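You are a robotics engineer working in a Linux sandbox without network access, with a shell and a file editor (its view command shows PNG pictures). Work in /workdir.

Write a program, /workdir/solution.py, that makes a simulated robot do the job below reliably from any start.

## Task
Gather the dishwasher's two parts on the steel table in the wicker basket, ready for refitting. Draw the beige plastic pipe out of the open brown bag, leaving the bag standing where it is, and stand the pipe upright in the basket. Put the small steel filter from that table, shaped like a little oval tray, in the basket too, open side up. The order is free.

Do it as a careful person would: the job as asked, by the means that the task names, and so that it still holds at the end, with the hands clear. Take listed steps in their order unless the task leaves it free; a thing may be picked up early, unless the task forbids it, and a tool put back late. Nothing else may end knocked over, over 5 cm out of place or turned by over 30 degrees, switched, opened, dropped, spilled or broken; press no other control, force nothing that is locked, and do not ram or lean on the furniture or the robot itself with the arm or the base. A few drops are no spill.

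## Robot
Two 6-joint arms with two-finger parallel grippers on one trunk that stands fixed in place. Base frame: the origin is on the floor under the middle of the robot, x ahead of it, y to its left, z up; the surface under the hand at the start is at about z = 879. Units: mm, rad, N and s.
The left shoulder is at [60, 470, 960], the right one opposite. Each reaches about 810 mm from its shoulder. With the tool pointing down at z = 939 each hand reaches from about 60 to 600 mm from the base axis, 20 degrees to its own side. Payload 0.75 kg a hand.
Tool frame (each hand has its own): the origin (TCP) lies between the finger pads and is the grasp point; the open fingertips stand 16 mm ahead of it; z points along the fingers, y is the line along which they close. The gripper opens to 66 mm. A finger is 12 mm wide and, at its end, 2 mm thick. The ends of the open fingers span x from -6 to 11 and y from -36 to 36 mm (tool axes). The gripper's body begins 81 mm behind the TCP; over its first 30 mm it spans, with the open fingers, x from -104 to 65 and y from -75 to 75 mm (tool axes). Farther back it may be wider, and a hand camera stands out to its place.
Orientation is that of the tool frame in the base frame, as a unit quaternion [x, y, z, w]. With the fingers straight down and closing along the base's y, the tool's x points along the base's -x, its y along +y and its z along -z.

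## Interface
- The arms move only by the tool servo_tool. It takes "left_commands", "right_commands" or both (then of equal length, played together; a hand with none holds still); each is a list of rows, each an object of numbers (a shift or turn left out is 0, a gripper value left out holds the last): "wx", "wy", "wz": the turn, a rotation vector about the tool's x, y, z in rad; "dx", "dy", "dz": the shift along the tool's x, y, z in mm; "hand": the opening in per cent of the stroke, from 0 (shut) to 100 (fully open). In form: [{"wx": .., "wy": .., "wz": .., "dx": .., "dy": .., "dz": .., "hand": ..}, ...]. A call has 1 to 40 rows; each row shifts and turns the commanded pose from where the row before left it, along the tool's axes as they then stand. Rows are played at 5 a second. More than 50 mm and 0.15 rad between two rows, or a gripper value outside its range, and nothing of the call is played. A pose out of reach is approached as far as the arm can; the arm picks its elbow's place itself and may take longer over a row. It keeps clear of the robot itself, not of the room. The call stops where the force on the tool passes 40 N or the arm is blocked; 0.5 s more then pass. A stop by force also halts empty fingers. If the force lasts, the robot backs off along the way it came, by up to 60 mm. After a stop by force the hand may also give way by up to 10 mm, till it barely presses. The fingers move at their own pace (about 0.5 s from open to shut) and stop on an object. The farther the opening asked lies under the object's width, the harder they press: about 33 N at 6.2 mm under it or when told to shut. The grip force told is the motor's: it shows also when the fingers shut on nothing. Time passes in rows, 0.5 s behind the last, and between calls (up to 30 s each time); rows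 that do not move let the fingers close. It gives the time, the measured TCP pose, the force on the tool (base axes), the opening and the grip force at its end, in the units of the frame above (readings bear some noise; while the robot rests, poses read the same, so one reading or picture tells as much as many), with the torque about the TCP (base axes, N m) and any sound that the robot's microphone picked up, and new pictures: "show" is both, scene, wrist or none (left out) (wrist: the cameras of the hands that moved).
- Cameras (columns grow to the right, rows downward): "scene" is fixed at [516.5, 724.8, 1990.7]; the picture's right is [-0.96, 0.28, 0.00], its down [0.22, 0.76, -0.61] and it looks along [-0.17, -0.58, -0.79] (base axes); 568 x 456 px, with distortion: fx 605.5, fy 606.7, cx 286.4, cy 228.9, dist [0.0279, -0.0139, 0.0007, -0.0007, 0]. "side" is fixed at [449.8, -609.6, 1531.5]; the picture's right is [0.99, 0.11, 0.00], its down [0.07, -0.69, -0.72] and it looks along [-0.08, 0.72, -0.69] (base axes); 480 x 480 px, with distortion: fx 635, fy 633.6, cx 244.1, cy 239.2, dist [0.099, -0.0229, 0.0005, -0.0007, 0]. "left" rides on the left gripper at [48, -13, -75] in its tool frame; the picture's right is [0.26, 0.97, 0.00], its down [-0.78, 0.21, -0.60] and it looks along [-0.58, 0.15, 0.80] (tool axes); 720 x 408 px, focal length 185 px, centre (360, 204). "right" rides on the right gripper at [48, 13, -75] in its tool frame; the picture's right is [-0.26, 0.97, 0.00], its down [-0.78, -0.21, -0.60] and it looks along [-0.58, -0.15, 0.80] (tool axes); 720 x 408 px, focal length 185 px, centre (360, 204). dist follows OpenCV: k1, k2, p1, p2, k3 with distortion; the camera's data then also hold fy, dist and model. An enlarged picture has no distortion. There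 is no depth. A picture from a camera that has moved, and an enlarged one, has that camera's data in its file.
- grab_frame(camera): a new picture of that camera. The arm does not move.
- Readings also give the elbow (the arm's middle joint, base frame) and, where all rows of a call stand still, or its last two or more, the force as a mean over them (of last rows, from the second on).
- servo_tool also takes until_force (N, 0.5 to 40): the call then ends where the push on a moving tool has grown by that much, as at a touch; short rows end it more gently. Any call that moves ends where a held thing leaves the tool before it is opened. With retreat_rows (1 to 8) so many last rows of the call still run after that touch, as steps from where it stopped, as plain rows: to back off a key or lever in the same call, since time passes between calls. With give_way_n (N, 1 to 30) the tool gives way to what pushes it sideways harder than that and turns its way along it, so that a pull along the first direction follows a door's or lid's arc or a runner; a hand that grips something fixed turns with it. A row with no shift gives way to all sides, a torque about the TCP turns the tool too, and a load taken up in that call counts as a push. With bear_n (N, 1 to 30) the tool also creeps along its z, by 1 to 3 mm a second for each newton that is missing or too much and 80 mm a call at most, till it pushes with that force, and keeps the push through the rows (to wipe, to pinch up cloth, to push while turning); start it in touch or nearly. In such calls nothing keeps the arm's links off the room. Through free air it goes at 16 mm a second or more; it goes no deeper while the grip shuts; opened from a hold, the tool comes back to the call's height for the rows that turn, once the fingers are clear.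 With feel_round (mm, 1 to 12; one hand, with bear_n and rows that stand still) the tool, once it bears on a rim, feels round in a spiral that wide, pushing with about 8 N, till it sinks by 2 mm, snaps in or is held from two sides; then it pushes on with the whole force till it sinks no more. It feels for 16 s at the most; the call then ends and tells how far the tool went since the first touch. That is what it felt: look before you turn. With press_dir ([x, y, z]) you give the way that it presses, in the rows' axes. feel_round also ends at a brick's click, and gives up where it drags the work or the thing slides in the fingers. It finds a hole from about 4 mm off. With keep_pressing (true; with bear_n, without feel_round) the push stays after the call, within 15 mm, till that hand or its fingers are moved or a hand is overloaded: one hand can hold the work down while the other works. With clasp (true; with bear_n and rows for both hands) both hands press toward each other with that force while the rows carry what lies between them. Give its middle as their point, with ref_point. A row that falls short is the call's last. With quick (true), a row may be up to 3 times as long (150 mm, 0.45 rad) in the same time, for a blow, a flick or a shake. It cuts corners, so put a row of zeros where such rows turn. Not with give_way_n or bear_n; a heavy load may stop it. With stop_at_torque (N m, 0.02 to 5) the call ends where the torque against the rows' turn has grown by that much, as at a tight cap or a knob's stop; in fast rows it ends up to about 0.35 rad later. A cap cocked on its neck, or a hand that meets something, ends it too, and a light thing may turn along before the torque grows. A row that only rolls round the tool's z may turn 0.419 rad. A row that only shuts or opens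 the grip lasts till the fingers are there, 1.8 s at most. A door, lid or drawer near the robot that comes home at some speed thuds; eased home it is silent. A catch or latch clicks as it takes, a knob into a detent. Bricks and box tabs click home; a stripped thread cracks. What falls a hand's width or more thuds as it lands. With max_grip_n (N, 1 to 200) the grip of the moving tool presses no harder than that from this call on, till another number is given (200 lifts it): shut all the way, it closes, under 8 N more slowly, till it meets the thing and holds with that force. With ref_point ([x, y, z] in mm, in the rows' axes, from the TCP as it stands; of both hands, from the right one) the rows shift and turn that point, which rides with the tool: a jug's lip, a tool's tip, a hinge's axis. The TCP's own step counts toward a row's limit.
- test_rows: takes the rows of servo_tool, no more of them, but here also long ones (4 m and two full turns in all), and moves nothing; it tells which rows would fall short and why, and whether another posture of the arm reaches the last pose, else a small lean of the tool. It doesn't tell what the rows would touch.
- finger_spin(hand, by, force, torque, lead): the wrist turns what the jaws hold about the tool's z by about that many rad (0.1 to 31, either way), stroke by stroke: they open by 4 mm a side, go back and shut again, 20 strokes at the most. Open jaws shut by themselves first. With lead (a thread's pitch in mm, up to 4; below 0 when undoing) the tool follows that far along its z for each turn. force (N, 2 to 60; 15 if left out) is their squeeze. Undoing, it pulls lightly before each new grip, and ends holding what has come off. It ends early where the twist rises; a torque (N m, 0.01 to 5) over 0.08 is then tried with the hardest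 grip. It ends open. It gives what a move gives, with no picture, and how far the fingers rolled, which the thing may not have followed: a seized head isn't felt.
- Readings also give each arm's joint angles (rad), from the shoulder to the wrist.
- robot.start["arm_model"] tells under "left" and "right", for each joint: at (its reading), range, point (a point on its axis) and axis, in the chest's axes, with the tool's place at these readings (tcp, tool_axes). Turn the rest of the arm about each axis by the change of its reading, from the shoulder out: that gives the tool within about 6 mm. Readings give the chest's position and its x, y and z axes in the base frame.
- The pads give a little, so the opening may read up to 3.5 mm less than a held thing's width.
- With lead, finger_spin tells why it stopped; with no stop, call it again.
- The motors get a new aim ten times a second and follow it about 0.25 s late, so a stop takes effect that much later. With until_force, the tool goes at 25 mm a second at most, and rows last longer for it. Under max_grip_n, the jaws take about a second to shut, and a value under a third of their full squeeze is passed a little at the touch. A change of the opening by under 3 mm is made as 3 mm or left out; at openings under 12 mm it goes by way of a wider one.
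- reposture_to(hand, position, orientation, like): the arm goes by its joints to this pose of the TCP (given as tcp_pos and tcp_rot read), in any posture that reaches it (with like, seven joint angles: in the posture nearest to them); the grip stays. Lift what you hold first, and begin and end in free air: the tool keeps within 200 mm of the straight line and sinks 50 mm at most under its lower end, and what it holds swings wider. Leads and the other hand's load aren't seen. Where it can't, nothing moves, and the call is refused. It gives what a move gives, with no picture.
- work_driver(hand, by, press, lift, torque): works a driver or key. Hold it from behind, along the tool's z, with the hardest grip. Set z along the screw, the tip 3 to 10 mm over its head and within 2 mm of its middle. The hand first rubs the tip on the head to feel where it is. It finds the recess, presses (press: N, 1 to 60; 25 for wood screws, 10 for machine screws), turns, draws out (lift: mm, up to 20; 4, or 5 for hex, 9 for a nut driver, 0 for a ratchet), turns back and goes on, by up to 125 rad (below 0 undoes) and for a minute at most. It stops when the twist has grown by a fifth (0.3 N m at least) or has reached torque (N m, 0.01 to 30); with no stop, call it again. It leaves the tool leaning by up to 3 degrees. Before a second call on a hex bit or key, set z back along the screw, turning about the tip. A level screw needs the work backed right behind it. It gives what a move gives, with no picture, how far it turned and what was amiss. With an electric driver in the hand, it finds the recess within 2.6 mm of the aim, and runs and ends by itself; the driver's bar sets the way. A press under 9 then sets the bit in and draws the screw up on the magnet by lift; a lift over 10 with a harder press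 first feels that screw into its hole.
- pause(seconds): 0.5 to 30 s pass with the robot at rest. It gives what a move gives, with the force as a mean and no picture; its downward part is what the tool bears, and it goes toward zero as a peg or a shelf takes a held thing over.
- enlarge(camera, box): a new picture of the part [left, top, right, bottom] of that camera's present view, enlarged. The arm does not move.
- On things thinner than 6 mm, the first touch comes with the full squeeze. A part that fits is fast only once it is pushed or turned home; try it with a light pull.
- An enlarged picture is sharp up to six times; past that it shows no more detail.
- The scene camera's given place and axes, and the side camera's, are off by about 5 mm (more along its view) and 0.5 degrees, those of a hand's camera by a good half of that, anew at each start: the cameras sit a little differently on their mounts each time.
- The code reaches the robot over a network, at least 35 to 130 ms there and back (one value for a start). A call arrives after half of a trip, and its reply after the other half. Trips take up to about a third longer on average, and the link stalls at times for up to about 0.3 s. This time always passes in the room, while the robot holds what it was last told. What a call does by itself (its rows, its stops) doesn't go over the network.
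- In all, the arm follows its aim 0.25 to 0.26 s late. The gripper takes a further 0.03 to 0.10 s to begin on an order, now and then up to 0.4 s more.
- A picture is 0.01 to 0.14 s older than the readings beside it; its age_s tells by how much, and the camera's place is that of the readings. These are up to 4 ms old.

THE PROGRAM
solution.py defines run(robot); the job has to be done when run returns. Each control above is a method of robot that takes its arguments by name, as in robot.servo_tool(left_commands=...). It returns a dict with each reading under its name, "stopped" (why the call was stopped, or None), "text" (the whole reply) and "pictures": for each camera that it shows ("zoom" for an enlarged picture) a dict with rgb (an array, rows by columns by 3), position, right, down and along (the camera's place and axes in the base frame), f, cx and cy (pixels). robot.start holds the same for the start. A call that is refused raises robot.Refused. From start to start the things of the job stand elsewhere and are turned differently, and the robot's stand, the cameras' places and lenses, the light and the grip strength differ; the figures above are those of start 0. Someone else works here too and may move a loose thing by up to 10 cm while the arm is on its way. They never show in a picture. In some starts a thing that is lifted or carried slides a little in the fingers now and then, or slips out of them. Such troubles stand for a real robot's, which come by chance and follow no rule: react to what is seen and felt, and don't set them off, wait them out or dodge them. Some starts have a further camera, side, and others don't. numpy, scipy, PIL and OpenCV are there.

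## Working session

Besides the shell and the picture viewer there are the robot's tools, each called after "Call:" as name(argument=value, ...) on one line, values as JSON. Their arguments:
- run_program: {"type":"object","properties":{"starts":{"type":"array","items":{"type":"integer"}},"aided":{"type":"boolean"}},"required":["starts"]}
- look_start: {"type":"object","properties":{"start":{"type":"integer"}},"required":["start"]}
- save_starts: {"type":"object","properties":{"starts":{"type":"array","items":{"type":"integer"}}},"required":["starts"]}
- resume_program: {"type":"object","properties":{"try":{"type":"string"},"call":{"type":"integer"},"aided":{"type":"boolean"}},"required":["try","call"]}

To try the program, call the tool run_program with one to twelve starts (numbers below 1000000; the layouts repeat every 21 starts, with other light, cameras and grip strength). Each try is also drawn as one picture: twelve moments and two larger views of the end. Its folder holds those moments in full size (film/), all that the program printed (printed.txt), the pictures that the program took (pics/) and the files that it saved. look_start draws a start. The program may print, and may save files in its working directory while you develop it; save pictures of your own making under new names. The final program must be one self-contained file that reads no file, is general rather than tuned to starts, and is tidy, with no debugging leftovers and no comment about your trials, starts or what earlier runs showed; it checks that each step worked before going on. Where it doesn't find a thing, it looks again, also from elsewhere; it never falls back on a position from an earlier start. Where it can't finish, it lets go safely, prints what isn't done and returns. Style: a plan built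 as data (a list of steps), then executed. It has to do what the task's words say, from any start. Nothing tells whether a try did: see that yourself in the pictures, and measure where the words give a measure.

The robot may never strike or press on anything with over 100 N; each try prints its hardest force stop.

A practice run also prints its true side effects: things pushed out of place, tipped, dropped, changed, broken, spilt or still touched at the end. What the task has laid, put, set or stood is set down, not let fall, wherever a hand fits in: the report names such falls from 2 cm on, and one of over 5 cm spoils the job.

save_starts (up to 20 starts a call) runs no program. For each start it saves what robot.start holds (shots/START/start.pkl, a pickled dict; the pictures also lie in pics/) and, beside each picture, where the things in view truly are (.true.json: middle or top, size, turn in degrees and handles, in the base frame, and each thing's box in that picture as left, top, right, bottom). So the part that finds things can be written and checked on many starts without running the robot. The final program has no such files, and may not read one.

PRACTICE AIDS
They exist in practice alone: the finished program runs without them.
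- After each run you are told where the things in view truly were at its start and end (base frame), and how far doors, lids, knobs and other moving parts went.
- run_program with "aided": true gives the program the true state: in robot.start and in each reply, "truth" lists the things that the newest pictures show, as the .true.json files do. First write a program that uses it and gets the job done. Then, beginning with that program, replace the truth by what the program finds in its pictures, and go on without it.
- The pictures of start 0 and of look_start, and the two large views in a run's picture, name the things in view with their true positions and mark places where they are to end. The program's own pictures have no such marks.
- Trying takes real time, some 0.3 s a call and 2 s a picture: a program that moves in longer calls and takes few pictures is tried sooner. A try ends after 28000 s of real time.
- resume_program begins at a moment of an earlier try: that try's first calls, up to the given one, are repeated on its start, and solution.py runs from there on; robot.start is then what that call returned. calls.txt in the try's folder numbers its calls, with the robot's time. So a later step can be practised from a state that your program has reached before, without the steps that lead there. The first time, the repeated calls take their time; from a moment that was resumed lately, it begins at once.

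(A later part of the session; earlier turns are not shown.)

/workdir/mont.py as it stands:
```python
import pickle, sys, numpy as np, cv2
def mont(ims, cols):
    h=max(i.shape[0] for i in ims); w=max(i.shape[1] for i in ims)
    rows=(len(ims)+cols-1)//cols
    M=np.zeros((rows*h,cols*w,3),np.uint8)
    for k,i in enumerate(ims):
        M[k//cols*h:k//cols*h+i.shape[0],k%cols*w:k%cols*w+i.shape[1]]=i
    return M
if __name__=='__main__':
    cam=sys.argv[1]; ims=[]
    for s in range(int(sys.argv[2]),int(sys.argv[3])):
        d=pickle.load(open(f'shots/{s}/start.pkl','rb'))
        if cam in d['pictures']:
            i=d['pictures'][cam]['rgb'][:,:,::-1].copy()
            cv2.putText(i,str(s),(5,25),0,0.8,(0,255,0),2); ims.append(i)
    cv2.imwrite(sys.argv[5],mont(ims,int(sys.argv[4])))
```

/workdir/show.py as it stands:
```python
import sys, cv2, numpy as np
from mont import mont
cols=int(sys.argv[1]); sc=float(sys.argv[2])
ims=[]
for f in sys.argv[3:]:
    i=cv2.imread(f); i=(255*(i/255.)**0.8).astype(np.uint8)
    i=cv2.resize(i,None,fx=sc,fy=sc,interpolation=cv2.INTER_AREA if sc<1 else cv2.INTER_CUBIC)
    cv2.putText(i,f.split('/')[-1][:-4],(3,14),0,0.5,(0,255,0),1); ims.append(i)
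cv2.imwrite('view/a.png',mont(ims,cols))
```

Call:
run_program(starts=[7], aided=true)

```text
start 7: the program crashed; ended at 105 s after 76 calls; force stops 1, the hardest at 40 N; side effects: none; picture: runs/012_start7/film.png
truly, at the start (base frame, mm): dishwasher overflow pipe middle [696.0, -100.0, 968.0], turned 180.0 degrees; bread basket middle [651.0, 57.0, 911.0], turned -165.0 degrees; dishwasher filter middle [549.0, 251.0, 895.0], turned -27.0 degrees; wash rack middle [575.0, -564.0, 921.0], turned -90.0 degrees; long steel pan middle [500.0, 418.0, 929.0], turned -180.0 degrees; hood washer spray arm middle [575.0, -564.0, 808.0], turned to 0.0 degrees (shut 0.0, open 360.0); spoon drawer middle [460.0, 48.0, 758.0], slid to 0.0 (shut 0.0, open 384.0)
truly, at the end (base frame, mm): dishwasher overflow pipe middle [696.0, -100.0, 968.0], turned 180.0 degrees; bread basket middle [651.0, 57.0, 911.0], turned -165.0 degrees; dishwasher filter middle [549.0, 251.0, 895.0], turned -27.0 degrees; dessert plate middle [875.0, 408.0, 923.0], turned -123.0 degrees; wash rack middle [575.0, -564.0, 921.0], turned -90.0 degrees; dessert plate middle [876.0, 408.0, 914.0], turned -91.0 degrees; dessert plate middle [875.0, 408.0, 906.0], turned 176.0 degrees; dessert plate middle [875.0, 408.0, 897.0], turned -134.0 degrees; dessert plate middle [876.0, 408.0, 888.0], turned 38.0 degrees; hood washer spray arm middle [575.0, -564.0, 808.0], turned to 0.0 degrees (shut 0.0, open 360.0); long steel pan middle [500.0, 418.0, 929.0], turned -180.0 degrees; bag of sugar middle [696.0, -100.0, 948.0], turned 180.0 degrees; water jug middle [775.0, 235.0, 1610.0], turned 3.0 degrees; dinner plate middle [800.0, 618.0, 938.0], turned 11.0 degrees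; dinner plate middle [800.0, 617.0, 928.0], turned -114.0 degrees; dinner plate middle [800.0, 618.0, 919.0], turned -62.0 degrees
truly, parts that move: hood washer spray arm turns from 0 (shut) to 360 (open) degrees: 0 at the start, 0 to 0 on the way, 0 at the end; spoon drawer slides from 0 (shut) to 384 (open) mm: 0 at the start, 0 to 0 on the way, 0 at the end
  0.] lead [  0. -35.  33.   0. -32.   0.]
    (-1, 1, 1) True |F| 7 [-5.5  1.1 -4.9] moved [  0. -40.   9.   2.  61.   0.] lead [  0. -52.  32.  -2. -21.   0.]
q3 0.4 spare 0.4194143047907346 [ 762.72  251.36 1129.65] [0.7, -1.4, 0.3]
    (1, 1, 0) True |F| 7 [ 3.8 -1.2  5.8] moved [ 0. 43. 33.  0.  3.  0.] lead [  0. -12.   8.   0.  -5.   0.]
    (-1, -1, 0) True |F| 8 [ 0.  -0.5 -8.3] moved [  0. -19. -79.  -3.  24.   0.] lead [  0. -74.  25.   3. -26.   0.]
    (1, -1, 0) True |F| 14 [-12.8   4.4  -1.7] moved [  0.  54. -68.   0.  11.   2.] lead [  0. -23.  14.   0. -13.  -2.]
    (-1, 1, 0) True |F| 24 [22.  -7.6  3.5] moved [  0. -45.  56.   0.  -4.  -2.] lead [  0. -48. -15.   0.   2.   2.]
    (1, 0, 0) True |F| 15 [-13.8   4.1  -2.3] moved [ 0. 40.  5.  0.  0.  0.] lead [  0.  -9. -12.   0.  -2.   0.]
    (-1, 0, 0) True |F| 8 [-7.2  2.2 -3.7] moved [  0. -33. -66.   0.  35.   0.] lead [  0. -60.  60.   0. -37.   0.]
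    (0, 1, 0) True |F| 7 [ 1.6  0.3 -6.4] moved [ 0. 24. 42.  0.  4.  0.] lead [  0. -55.  -1.   0.  -6.   0.]
    (0, -1, 0) True |F| 1 [-0.7 -0.7  0.2] moved [  0.   0. -53.  -2.  12.   0.] lead [  0. -31.  -1.   2. -14.   0.]
    (0, 0, 1) True |F| 16 [14.7 -5.4  0. ] moved [ 0.  9. 18.  2. 32.  0.] lead [  0. -40. -25.  -2.   8.   0.]
    (0, 0, -1) True |F| 10 [-9.5  2.1  0. ] moved [  0.  -4. -23.   0. -25.   0.] lead [  0. -27.  17.   0. -19.   0.]
    (1, -1, 1) True |F| 11 [-10.3   2.8  -0.6] moved [ 0. 13.  5. -2. 14.  2.] lead [  0.  18. -59.   2.  26.  -2.]
    (-1, 1, -1) True |F| 4 [-2.8  0.4  3.2] moved [  0. -33. -38.   0.  12.   0.] lead [  0. -60.  79.   0. -56.   0.]
    (1, -1, -1) True |F| 2 [-2.3  0.7 -0.6] moved [  0.  50. -42.   2. -38.   0.] lead [  0. -19. -12.  -2.  -6.   0.]
    (-1, 1, 1) True |F| 22 [16.3 -5.4 13. ] moved [  0. -40. -17.  -2.  82.   0.] lead [  0. -52.  58.   2. -42.   0.]
Traceback (most recent call last):
  File "solution.py", line 462, in run
    q0=np.array([0.3,1.05-q3/2,q3,0,0.7,0]); L.swing(q0); print('q3',q3,'spare',inverse('left',L.tool)[1],L.tool.pos,rd['left_wrist_force'])
                                             ~~~~~~~^^^^
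  File "solution.py", line 432, in swing
    raise Setback(f"the {self.hand} arm is held up")
<run_path>.Setback: the left arm is held up
```

```bash
cd /workdir && cat runs/012_start7/printed.txt | cut -c1-200 | head -66; python - <<'E'
import pickle
L=pickle.load(open('/workdir/runs/012_start7/log.pkl','rb'))
print(L[-1][1],L[-1][2]['text'][:900])
E
```

```text
q3 0.9 spare 35.4809061728123 [ 704.94  269.08 1087.69] [-24.6, 6.8, -6.8]
    (1, 1, 0) True |F| 9 [ 4.8 -0.8  7.3] moved [ 0. 39. 40.  2.  0. -2.] lead [ 0. -8.  1. -2. -2.  2.]
    (-1, -1, 0) True |F| 8 [ 0.7 -0.2 -7.6] moved [  0. -33. -50.  -2.   7.   2.] lead [  0. -56.  -4.   2.  -9.  -2.]
    (1, -1, 0) True |F| 31 [-27.8   9.7 -10.4] moved [  0.  43. -49.   0.   5.   0.] lead [  0. -12.  -5.   0.  -7.   0.]
    (-1, 1, 0) True |F| 31 [29.2 -9.4  5.6] moved [  0. -33.  28.   0.   7.   0.] lead [  0. -57.  13.   0.  -9.   0.]
    (1, 0, 0) True |F| 9 [ 5.4 -2.9  7.1] moved [ 0. 35.  0. -2. -1.  0.] lead [ 0. -4. -6.  2. -1.  0.]
    (-1, 0, 0) True |F| 16 [15.2 -4.4 -0.2] moved [  0. -38.   0.  -1.   5.   0.] lead [  0. -51.  -6.   1.  -7.   0.]
    (0, 1, 0) True |F| 16 [14.3 -5.3  4.8] moved [ 0. -2. 38.  0.  0.  0.] lead [  0. -27.   3.   0.  -2.   0.]
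    (0, -1, 0) True |F| 19 [-15.8   5.9  -8.8] moved [  0.   2. -49.   0.   7.   0.] lead [  0. -31.  -5.   0.  -9.   0.]
    (0, 0, 1) True |F| 14 [-10.7   3.5  -7.9] moved [ 0.  0.  0. -2. 42.  0.] lead [  0. -29.  -6.   2.  -2.   0.]
    (0, 0, -1) True |F| 10 [-8.3  2.2 -4.7] moved [  0.   0.  -3.   0. -34.   0.] lead [  0. -29.  -3.   0. -10.   0.]
    (1, -1, 1) True |F| 29 [-26.1   8.3  -8.1] moved [  0.  40. -40.  -2.  35.   0.] lead [  0.  -9. -14.   2.   5.   0.]
    (-1, 1, -1) True |F| 35 [32.2 -9.7  8.2] moved [  0. -33.  31.   0. -31.   0.] lead [  0. -56.  10.   0. -13.   0.]
    (1, -1, -1) True |F| 25 [-23.7   6.9  -5.4] moved [  0.  43. -47.   0. -33.   0.] lead [  0. -12.  -7.   0. -11.   0.]
    (-1, 1, 1) True |F| 33 [30.7 -9.5  6.6] moved [  0. -31.  30.   2.  42.   0.] lead [  0. -59.  11.  -2.  -2.   0.]
q3 0.7 spare 17.089929842940364 [ 731.39  261.25 1110.58] [-27.6, 7.6, -8.9]
    (1, 1, 0) True |F| 5 [1.6 0.2 4.8] moved [ 0. 41. 37.  1.  2.  0.] lead [  0. -10.   4.  -1.  -4.   0.]
    (-1, -1, 0) True |F| 8 [ 0.1 -0.9 -8.1] moved [  0. -32. -51.   0.   7.   0.] lead [  0. -59.  -3.   0.  -9.   0.]
    (1, -1, 0) True |F| 36 [-32.3   9.3 -12.1] moved [  0.  42. -44.   0.   2.   0.] lead [  0. -11. -10.   0.  -4.   0.]
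    (-1, 1, 0) True |F| 33 [ 31.3 -10.    5.2] moved [  0. -30.  23.   0.   9.   0.] lead [  0. -61.  18.   0. -11.   0.]
    (1, 0, 0) True |F| 16 [-14.7   4.7  -3.2] moved [ 0. 39.  5. -1. -2.  0.] lead [  0.  -8. -11.   1.   0.   0.]
    (-1, 0, 0) True |F| 10 [-1.9  1.4 -9.7] moved [  0. -32.  -5.   0.   7.   0.] lead [  0. -59.  -1.   0.  -9.   0.]
    (0, 1, 0) True |F| 18 [15.  -5.7  7.6] moved [ 0. -1. 33.  1.  3.  0.] lead [  0. -29.   8.  -1.  -5.   0.]
    (0, -1, 0) True |F| 3 [ 2.6 -0.3 -0.4] moved [  0.   1. -47.   0.   5.   0.] lead [  0. -31.  -7.   0.  -7.   0.]
    (0, 0, 1) True |F| 18 [-14.5   5.4  -8.2] moved [ 0.  0. -3. -1. 41.  0.] lead [  0. -30.  -3.   1.  -1.   0.]
    (0, 0, -1) True |F| 7 [-5.5  2.8 -2.5] moved [  0.   0.  -7.  -2. -27.   0.] lead [  0. -30.   1.   2. -17.   0.]
    (1, -1, 1) True |F| 15 [-14.5   4.1  -2.9] moved [  0.  42. -46.  -2.  41.   0.] lead [  0. -11.  -8.   2.  -1.   0.]
    (-1, 1, -1) True |F| 40 [ 36.8 -11.4  11.8] moved [  0. -36.  39.  -3. -35.   0.] lead [  0. -55.   2.   3.  -9.   0.]
    (1, -1, -1) True |F| 32 [-28.7  10.3  -8.7] moved [  0.  47. -55.  -2. -23.   0.] lead [  0. -16.   1.   2. -21.   0.]
    (-1, 1, 1) True |F| 37 [ 34.5 -10.3   7. ] moved [  0. -35.  39.  -2.  33.   0.] lead [  0. -56.   2.   2.   7.   0.]
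q3 0.6 spare 10.414829261422824 [ 742.77  258.24 1126.57] [6.5, -3.1, 8.5]
    (1, 1, 0) True |F| 7 [ 3.3 -1.7  5.8] moved [ 0. 40. 39.  2. -2.  0.] lead [ 0. -9.  2. -2.  0.  0.]
    (-1, -1, 0) True |F| 9 [-2.   0.5 -9.1] moved [  0. -35. -46.   2.   3.   0.] lead [  0. -57.  -8.  -2.  -5.   0.]
    (1, -1, 0) True |F| 37 [-33.   10.4 -11.8] moved [  0.  49. -59.   0.  11.   0.] lead [  0. -18.   5.   0. -13.   0.]
   STOP 35 servo_tool stopped in row 4 (left hand): the force on the tool passed its limit at 40 N (the readings are from after the stop); the commanded pose is now the measured one time: 48.4 | left_
    (-1, 1, 0) False |F| 30 [-25.8   7.9 -12.4] moved [  0. -33.  33.  -2.  10.   0.] lead [0. 0. 0. 0. 0. 0.]
    (1, 0, 0) True |F| 35 [-32.    9.4 -11.6] moved [ 0. 17. -4.  3. -7.  0.] lead [ 0. 14. -2. -3.  5.  0.]
    (-1, 0, 0) True |F| 10 [ 8.5 -3.  -3.5] moved [  0. -66.   4.   2. -10.  -2.] lead [  0. -25. -10.  -2.   8.   2.]
    (0, 1, 0) True |F| 7 [ 1.8  0.  -6.7] moved [  0. -11.  52.   0. -14.   0.] lead [  0. -19. -11.   0.  12.   0.]
    (0, -1, 0) True |F| 7 [ 4.7 -1.5 -4.6] moved [  0.  -8. -33.   0.  -7.   0.] lead [  0. -22. -21.   0.   5.   0.]
    (0, 0, 1) True |F| 38 [ 34.5 -10.7  11.7] moved [  0. -13.  12.   0.  17.   2.] lead [  0. -17. -18.   0.  23.  -2.]
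    (0, 0, -1) True |F| 31 [28.5 -8.4 10.3] moved [  0.  -7.  -1.   2. -45.  -2.] lead [  0. -23.  -5.  -2.   1.   2.]
    (1, -1, 1) True |F| 24 [-21.2   6.9  -8.7] moved [  0.   4. -23.   0.  16.   0.] lead [  0.  27. -31.   0.  24.   0.]
    (-1, 1, -1) True |F| 40 [ 34.4 -11.3  15.8] moved [  0. -70.  47.   0. -46.   0.] lead [  0. -20.  -6.   0.   2.   0.]
    (1, -1, -1) True |F| 31 [-27.    8.7 -12.5] moved [  0.   5. -28.   0. -47.   0.] lead [  0.  26. -26.   0.   3.   0.]
    (-1, 1, 1) True |F| 34 [ 29.6 -10.4  12.7] moved [  0. -76.  59.   1.  16.   0.] lead [  0. -13. -18.  -1.  24.   0.]
q3 0.5 spare 5.164492683453773 [ 751.69  254.25 1135.63] [-32.2, 8.6, -11.6]
    (1, 1, 0) True |F| 11 [ 6.7 -3.3  7.7] moved [ 0. 39. 42.  0.  2.  0.] lead [ 0. -8. -1.  0. -4.  0.]
    (-1, -1, 0) True |F| 19 [18.5 -5.6  1.2] moved [  0. -32. -56.   0.  12.   0.] lead [  0. -60.   2.   0. -14.   0.]
    (1, -1, 0) True |F| 21 [-19.2   6.7  -4. ] moved [  0.  44. -50.  -2.  12.   0.] lead [  0. -13.  -4.   2. -14.   0.]
    (-1, 1, 0) True |F| 31 [29.2 -9.4  6.3] moved [  0. -30.  24.   0.   5.   0.] lead [  0. -62.  17.   0.  -7.   0.]
    (1, 0, 0) True |F| 11 [-10.3   3.8   1.1] moved [ 0. 44. -8. -2.  7.  0.] lead [  0. -13.   2.   2.  -9.   0.]
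    (-1, 0, 0) True |F| 37 [34.9 -9.8  9. ] moved [  0. -39.  -6.  -5.   2.   2.] lead [  0. -53.  -1.   5.  -4.  -2.]
    (0, 1, 0) True |F| 2 [-1.4 -0.9  0.8] moved [ 0. -3. 30.  0.  5.  2.] lead [  0. -27.  11.   0.  -7.  -2.]
    (0, -1, 0) True |F| 17 [-14.    5.   -7.4] moved [  0.  10. -59.   0.  12.   0.] lead [  0. -40.   5.   0. -14.   0.]
    (0, 0, 1) True |F| 14 [-12.4   3.2  -6.3] moved [  0.   4. -20.   0.  48.   0.] lead [  0. -34.  13.   0.  -8.   0.]
    (0, 0, -1) True |F| 15 [12.1 -3.4  8.2] moved [  0.   2. -22.   2. -27.   0.] lead [  0. -32.  16.  -2. -17.   0.]
    (1, -1, 1) True |F| 22 [-20.3   5.3  -5.8] moved [  0.  52. -67.   0.  51.   0.] lead [  0. -21.  13.   0. -11.   0.]
    (-1, 1, -1) True |F| 26 [24.  -7.9  4.4] moved [  0. -28.  21.   0. -28.   0.] lead [  0. -64.  20.   0. -16.   0.]
    (1, -1, -1) True |F| 6 [-4.9  2.7  0.8] moved [  0.  66. -87.   0. -12.   0.] lead [  0. -35.  33.   0. -32.   0.]
    (-1, 1, 1) True |F| 7 [-5.5  1.1 -4.9] moved [  0. -40.   9.   2.  61.   0.] lead [  0. -52.  32.  -2. -21.   0.]
q3 0.4 spare 0.4194143047907346 [ 762.72  251.36 1129.65] [0.7, -1.4, 0.3]
    (1, 1, 0) True |F| 7 [ 3.8 -1.2  5.8] moved [ 0. 43. 33.  0.  3.  0.] lead [  0. -12.   8.   0.  -5.   0.]
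    (-1, -1, 0) True |F| 8 [ 0.  -0.5 -8.3] moved [  0. -19. -79.  -3.  24.   0.] lead [  0. -74.  25.   3. -26.   0.]
    (1, -1, 0) True |F| 14 [-12.8   4.4  -1.7] moved [  0.  54. -68.   0.  11.   2.] lead [  0. -23.  14.   0. -13.  -2.]
    (-1, 1, 0) True |F| 24 [22.  -7.6  3.5] moved [  0. -45.  56.   0.  -4.  -2.] lead [  0. -48. -15.   0.   2.   2.]
{'hand': 'left', 'position': [762.0700721519679, 252.82427691735268, 1169.6712560006808], 'like': [0.3, 0.8692246894004378, 0.0, 0.2935, 0.0, 0.698, 0.0], 'orientation': [0.11982495063796608, 0.7928327505489015, -0.08929578176938699, 0.5908337111403399]} time: 105.1
left_tcp_pos: [764.2, 251.0, 1159.6]
left_tcp_rot: [0.121, 0.797, -0.088, 0.585]
left_wrist_force: [5.5, -2.8, 7.1]
left_torque: [0.02, -0.31, 0.06]
left_width: 66.1
left_grasp_force: 0.1
left_joint angles: [0.302, 0.963, 0.0, 0.131, -0.003, 0.782, 0.002]
left_elbow: [328.1, 386.7, 1082.1]
right_tcp_pos: [439.0, -753.3, 1118.7]
right_tcp_rot: [0.0, 1.0, 0.013, -0.018]
right_wrist_force: [1.4, -1.0, -0.4]
right_torque: [0.0, -0.02, 0.04]
right_width: 66.1
right_grasp_force: 0.1
right_joint angles: [-0.642, 0.609, 0.0, 0.452, -0.002, 2.126, -0.644]
right_elbow: [237.2, -602.1, 1172.0]
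chest position: [-0.1, -0.0, 960.1]
chest axes: [[1.0, 0.0, 0.0001], [0.0, 1.0, 0.0], [-0.0001, 0.0, 1.0]]
stops so far: 1, the hardest at 40 N
```

```bash
cd /workdir && ls runs/011_start0/pics/*.png | xargs -n1 basename | tr '\n' ' '; R=runs/011_start0/pics; python show.py 3 0.72 $(ls $R/*right.png | tail -n +2 | head -12)
```

```text
000_left.png 000_right.png 000_scene.png 000_side.png 008_scene.png 009_side.png 011_left.png 014_left.png 020_left.png 022_left.png 027_left.png 030_left.png 032_left.png 035_left.png 036_scene.png 038_left.png 043_left.png 046_left.png 048_left.png 052_left.png 054_scene.png 055_side.png 060_right.png 062_right.png 063_zoom.png 066_right.png 068_right.png 071_right.png 073_right.png 074_scene.png 076_right.png 079_right.png 080_scene.png 082_right.png 085_right.png 087_right.png 091_right.png 092_scene.png 093_side.png 
```

View /workdir/view/a.png

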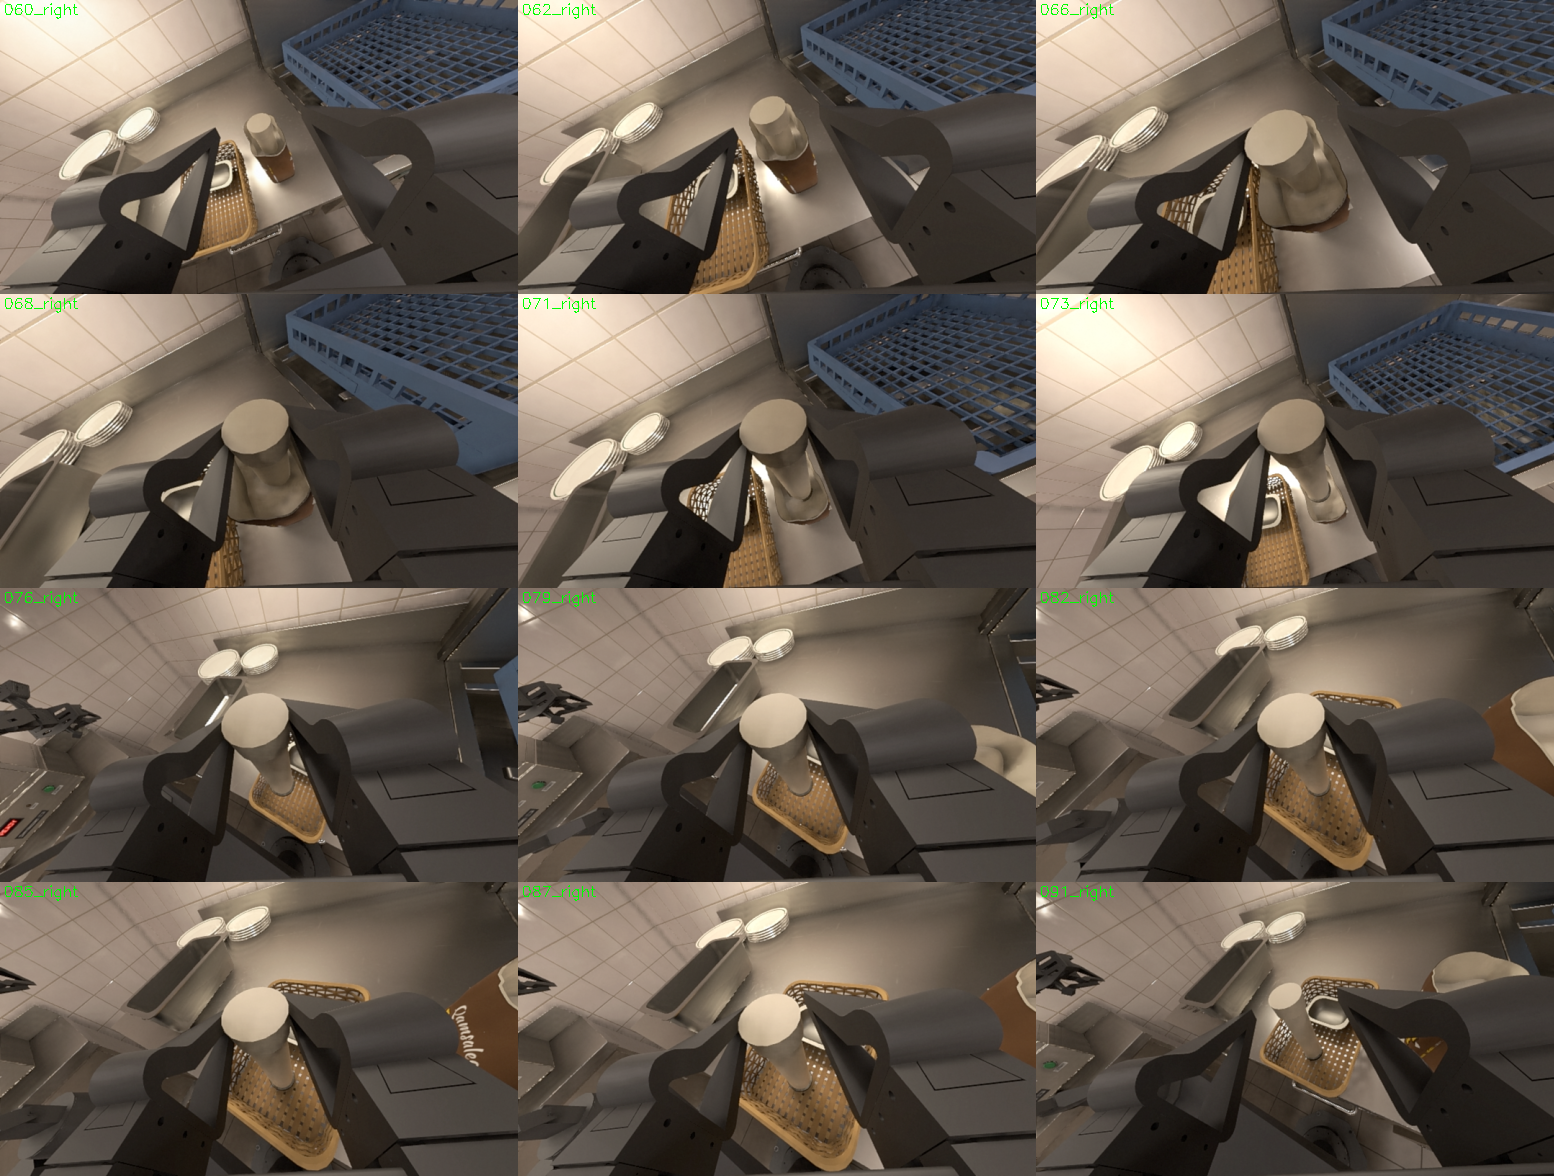

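```bash
cd /workdir && R=runs/011_start0/pics; python show.py 3 0.72 $(ls $R/*left.png | tail -n +2 | head -12)
```

```text
(no output)
```

View /workdir/view/a.png

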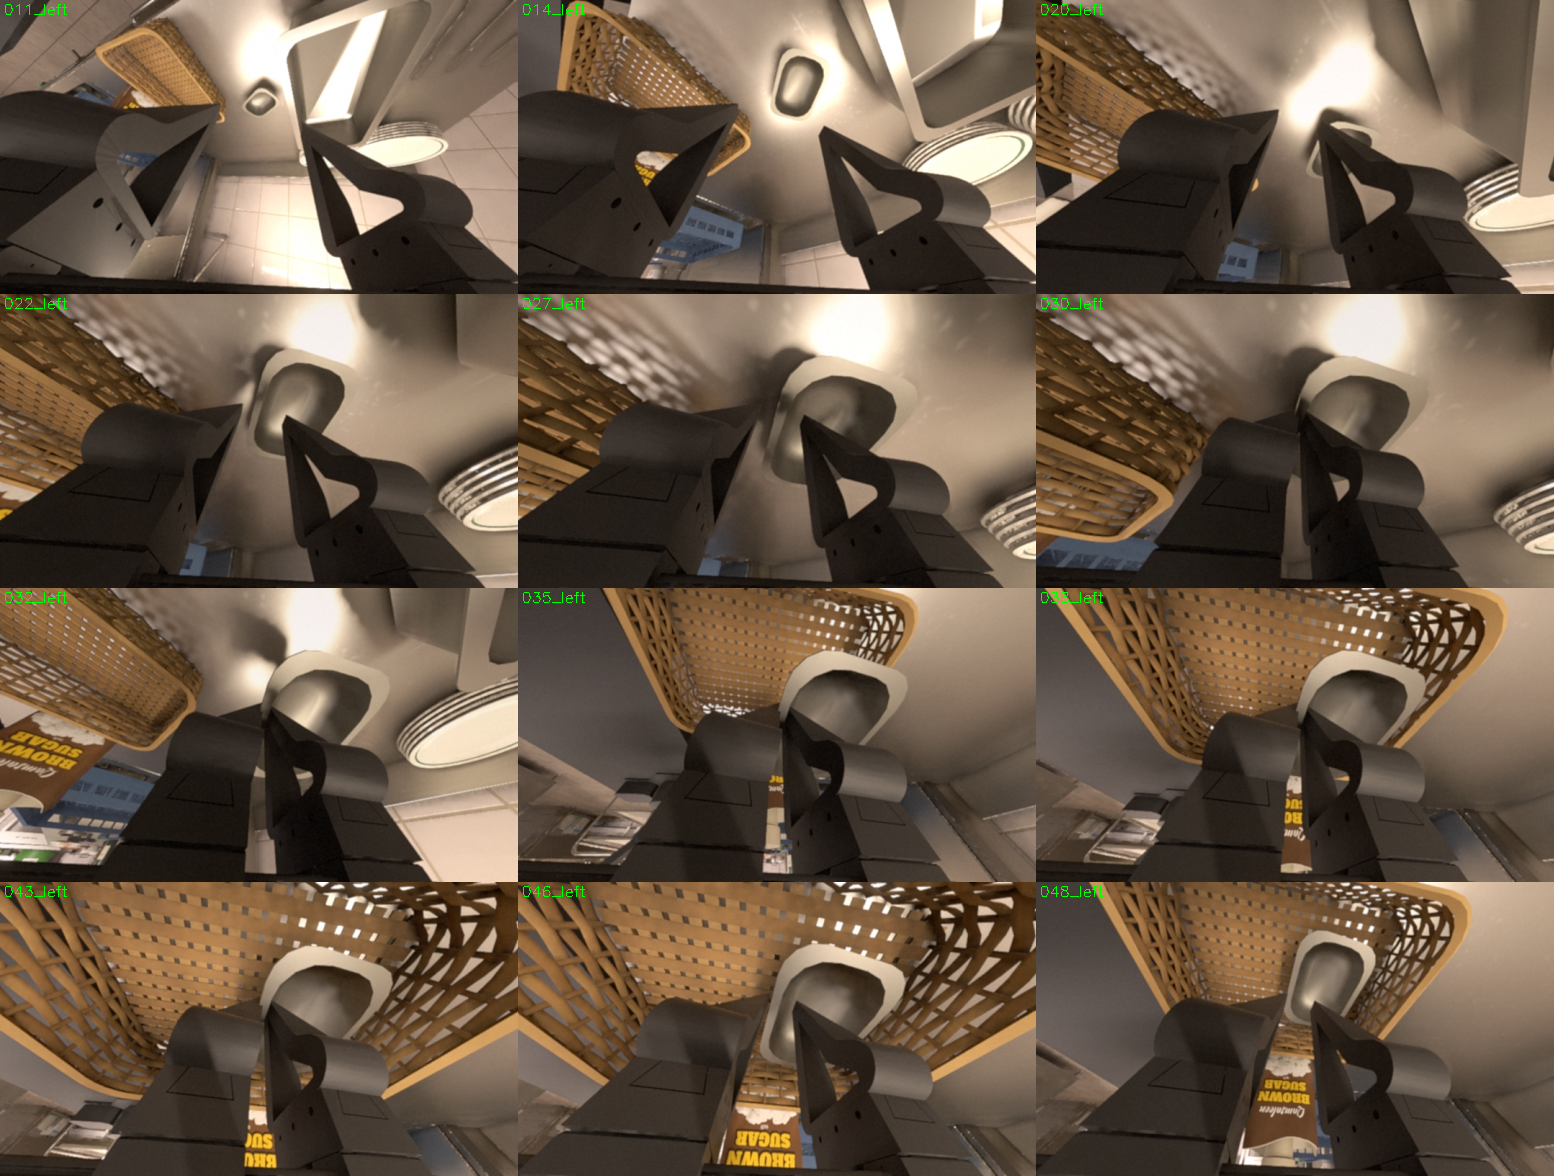

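```bash
cd /workdir && cut -c1-260 runs/011_start0/printed.txt | head -26; cat runs/011_start0/calls.txt | head -40 | cut -c1-150
```

```text
fold     1 t2.4 [ 226.  182. 1092.] err [ 0.7 -1.9  1.5] dq [ -1.   9. -13.   5.   9.  -2.] F [4.9, -10.2, 7.2] w 66.0 []
park     2 t5.2 [ 292.  707. 1092.] err [1.9 0.  1.5] dq [  1.   4.  -7.   9.   2. -10.] F [4.9, 3.2, -1.2] w 66.0 []
lower    3 t7.4 [ 265. -118. 1069.] err [ 1.   1.9 -1.3] dq [  2.  12. -10.  -5.   7.   5.] F [5.5, 13.9, 5.2] w 66.0 []
fold     4 t8.6 [ 227. -183. 1092.] err [1.  2.2 2.2] dq [  4.   8. -12.  -9.   4.  10.] F [4.3, 9.4, 7.1] w 66.0 []
park     5 t10.9 [ 375. -566. 1093.] err [-0.7  1.7  2.8] dq [ 5. -8. -1. -2.  2.  3.] F [0.3, 1.6, -0.7] w 66.0 []
look     9 t13.6 [ 330.  286. 1132.] err [-2.1  2.6  2.3] dq [ -3. -16.   9.  -0.  -4.   2.] F [-7.8, 6.7, -11.4] w 66.0 []
20.160219909328003 [ 0.   -1.    1.52 -0.  ]
above    11 t16.9 [ 476.  181. 1054.] err [-1.6  2.   7.7] dq [ -1. -22.  12.  -2.  -6.   5.] F [-21.4, 16.1, -12.6] w 66.0 [('filter', [505.0, 196.0, 895.0], -59.0, 0, [879.0, 911.0])]
hover    16 t24.2 [478. 179. 968.] err [ 0.6 -0.5  1.8] dq [-1.  2. -9.  2.  6. -1.] F [2.1, -0.3, -1.5] w 32.9 [('filter', [570.0, 171.0, 895.0], -58.0, 0, [879.0, 911.0])]
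near     18 t26.4 [544. 154. 940.] err [ 0.9 -0.3 -0.7] dq [-1.  5. -6.  2.  0. -4.] F [23.9, -13.8, 5.9] w 32.9 [('filter', [570.0, 171.0, 895.0], -58.0, 0, [879.0, 911.0])]
down     22 t32.1 [544. 155. 905.] err [ 0.9  0.5 -1.1] dq [-0. -0.  5. -4. -7.  3.] F [26.1, -17.4, 2.8] w 32.9 [('filter', [570.0, 171.0, 895.0], -58.0, 0, [879.0, 911.0]), ('basket', [391.0, 16.0, 911.0], 176.0, 0, [879.0, 944.0])]
shut     24 t34.7 [544. 155. 908.] err [0.7 0.6 2.1] dq [-0. -3. -0. -4.  0.  3.] F [-12.3, 9.0, -5.2] w 2.5 [('filter', [570.0, 171.0, 897.0], -58.0, 5, [879.0, 916.0])]
up       26 t37.9 [ 543.  154. 1013.] err [0.2 0.  2.5] dq [  0.   3. -15.  -1.   9.  -0.] F [18.5, -11.4, 7.4] w 2.5 [('filter', [570.0, 170.0, 1002.0], -58.0, 8, [979.0, 1025.0])]
24.199336222558696 [-45.8   -0.12  -0.86   0.04]
over     29 t41.4 [ 404.   17. 1011.] err [-1.  -0.8  1.2] dq [ 3. -0. -4. -3.  2.  1.] F [14.1, -16.9, 7.6] w 2.5 [('filter', [434.0, 13.0, 997.0], -100.0, 7, [974.0, 1020.0]), ('basket', [391.0, 16.0, 911.0], 176.0, 0, [879.0, 944.0])]
low      31 t44.1 [405.  18. 961.] err [-0.4  0.1  1. ] dq [ 1. -7. 11. -1. -7. -3.] F [11.7, -16.5, 4.3] w 2.5 [('filter', [435.0, 14.0, 948.0], -100.0, 8, [925.0, 970.0]), ('basket', [391.0, 16.0, 911.0], 176.0, 0, [879.0, 944.0])]
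down     35 t50.1 [405.  19. 916.] err [-0.2  0.8 -0.4] dq [-0. -1.  3. -1.  1.  0.] F [3.0, -3.6, -1.0] w 2.5 [('filter', [435.0, 15.0, 903.0], -100.0, 7, [882.0, 924.0]), ('basket', [391.0, 16.0, 911.0], 176.0, 0, [879.0, 944.0])]
open     37 t51.9 [405.  19. 916.] err [-0.2  0.8 -0.4] dq [-0. -1.  3. -1.  1.  0.] F [3.8, -5.0, -0.9] w 20.5 [('filter', [434.0, 14.0, 899.0], -99.0, 0, [883.0, 915.0]), ('basket', [391.0, 16.0, 911.0], 176.0, 0, [879.0, 944.0])]
up       39 t55.0 [406.  18. 979.] err [ 0.5 -0.5 -5.7] dq [-0.  7.  7.  0. -7.  0.] F [11.6, -15.9, 1.8] w 20.5 [('filter', [434.0, 14.0, 899.0], -99.0, 0, [883.0, 915.0]), ('basket', [391.0, 16.0, 911.0], 176.0, 0, [879.0, 944.0])]
20.2536167778865 [-0.94  0.33 51.    0.79 -0.46]
turn     46 t64.5 [ 384. -406. 1093.] err [ 0.2 -1.6  3. ] dq [-6. -5. -3.  3.  0.  0.] F [2.3, -0.8, -0.8] w 66.0 []
flip     47 t66.7 [ 272. -619. 1153.] err [ 0.2  0.8 -0.8] dq [-1. -5. -3. 14. -7.  1.] F [0.3, -1.3, -3.5] w 66.0 []
far      49 t68.9 [ 304. -136. 1140.] err [ 0.4 -4.7  3.3] dq [ -4. -18.   7.   7.  -3.  -1.] F [-0.8, -15.6, -5.5] w 66.0 [('pipe', [401.0, -150.0, 968.0], 180.0, 0, [882.0, 1054.0])]
back     51 t71.1 [ 342. -139. 1077.] err [ 1.2  0.  -1.7] dq [-4.  1.  1.  4. -8.  3.] F [0.9, -0.8, -2.8] w 66.0 [('pipe', [401.0, -150.0, 968.0], 180.0, 0, [882.0, 1054.0])]
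at       54 t74.4 [ 400. -149. 1043.] err [-0.9  0.5  0.1] dq [ 2. -2. -1.  4. -1. -2.] F [-1.8, -3.8, -4.7] w 66.0 [('pipe', [401.0, -150.0, 968.0], 180.0, 0, [882.0, 1054.0]), ('bag', [401.0, -150.0, 948.0], 180.0, 0, [879.0, 1017.0])]
shut     56 t77.6 [ 400. -149. 1044.] err [-0.7  0.9  0.7] dq [ 2. -2. -3.  4. -1. -2.] F [-0.1, -2.0, 0.2] w 36.0 [('pipe', [400.0, -154.0, 969.0], 180.0, 3, [882.0, 1056.0]), ('bag', [401.0, -150.0, 948.0], -180.0, 0, [879.0, 1017.0])]
1 2.4 s reposture_to
2 5.2 s reposture_to
3 7.4 s reposture_to
4 8.6 s reposture_to
5 10.9 s reposture_to
6 11.1 s grab_frame
7 11.2 s grab_frame
8 13.6 s reposture_to
9 13.8 s grab_frame
10 16.9 s reposture_to
11 17.0 s grab_frame
12 18.6 s servo_tool
13 20.9 s servo_tool
14 22.6 s servo_tool
15 24.2 s servo_tool
16 24.4 s grab_frame
17 26.4 s servo_tool
18 26.6 s grab_frame
19 28.8 s servo_tool
20 30.5 s servo_tool
21 32.1 s servo_tool
22 32.2 s grab_frame
23 34.7 s servo_tool
24 34.8 s grab_frame
25 37.9 s servo_tool
26 38.0 s grab_frame
27 41.4 s servo_tool
28 41.5 s grab_frame
29 41.6 s grab_frame
30 44.1 s servo_tool
31 44.2 s grab_frame
32 46.9 s servo_tool
33 48.5 s servo_tool
34 50.1 s servo_tool
35 50.3 s grab_frame
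36 51.9 s servo_tool
37 52.1 s grab_frame
38 55.0 s servo_tool
39 55.2 s grab_frame
40 57.2 s servo_tool
```

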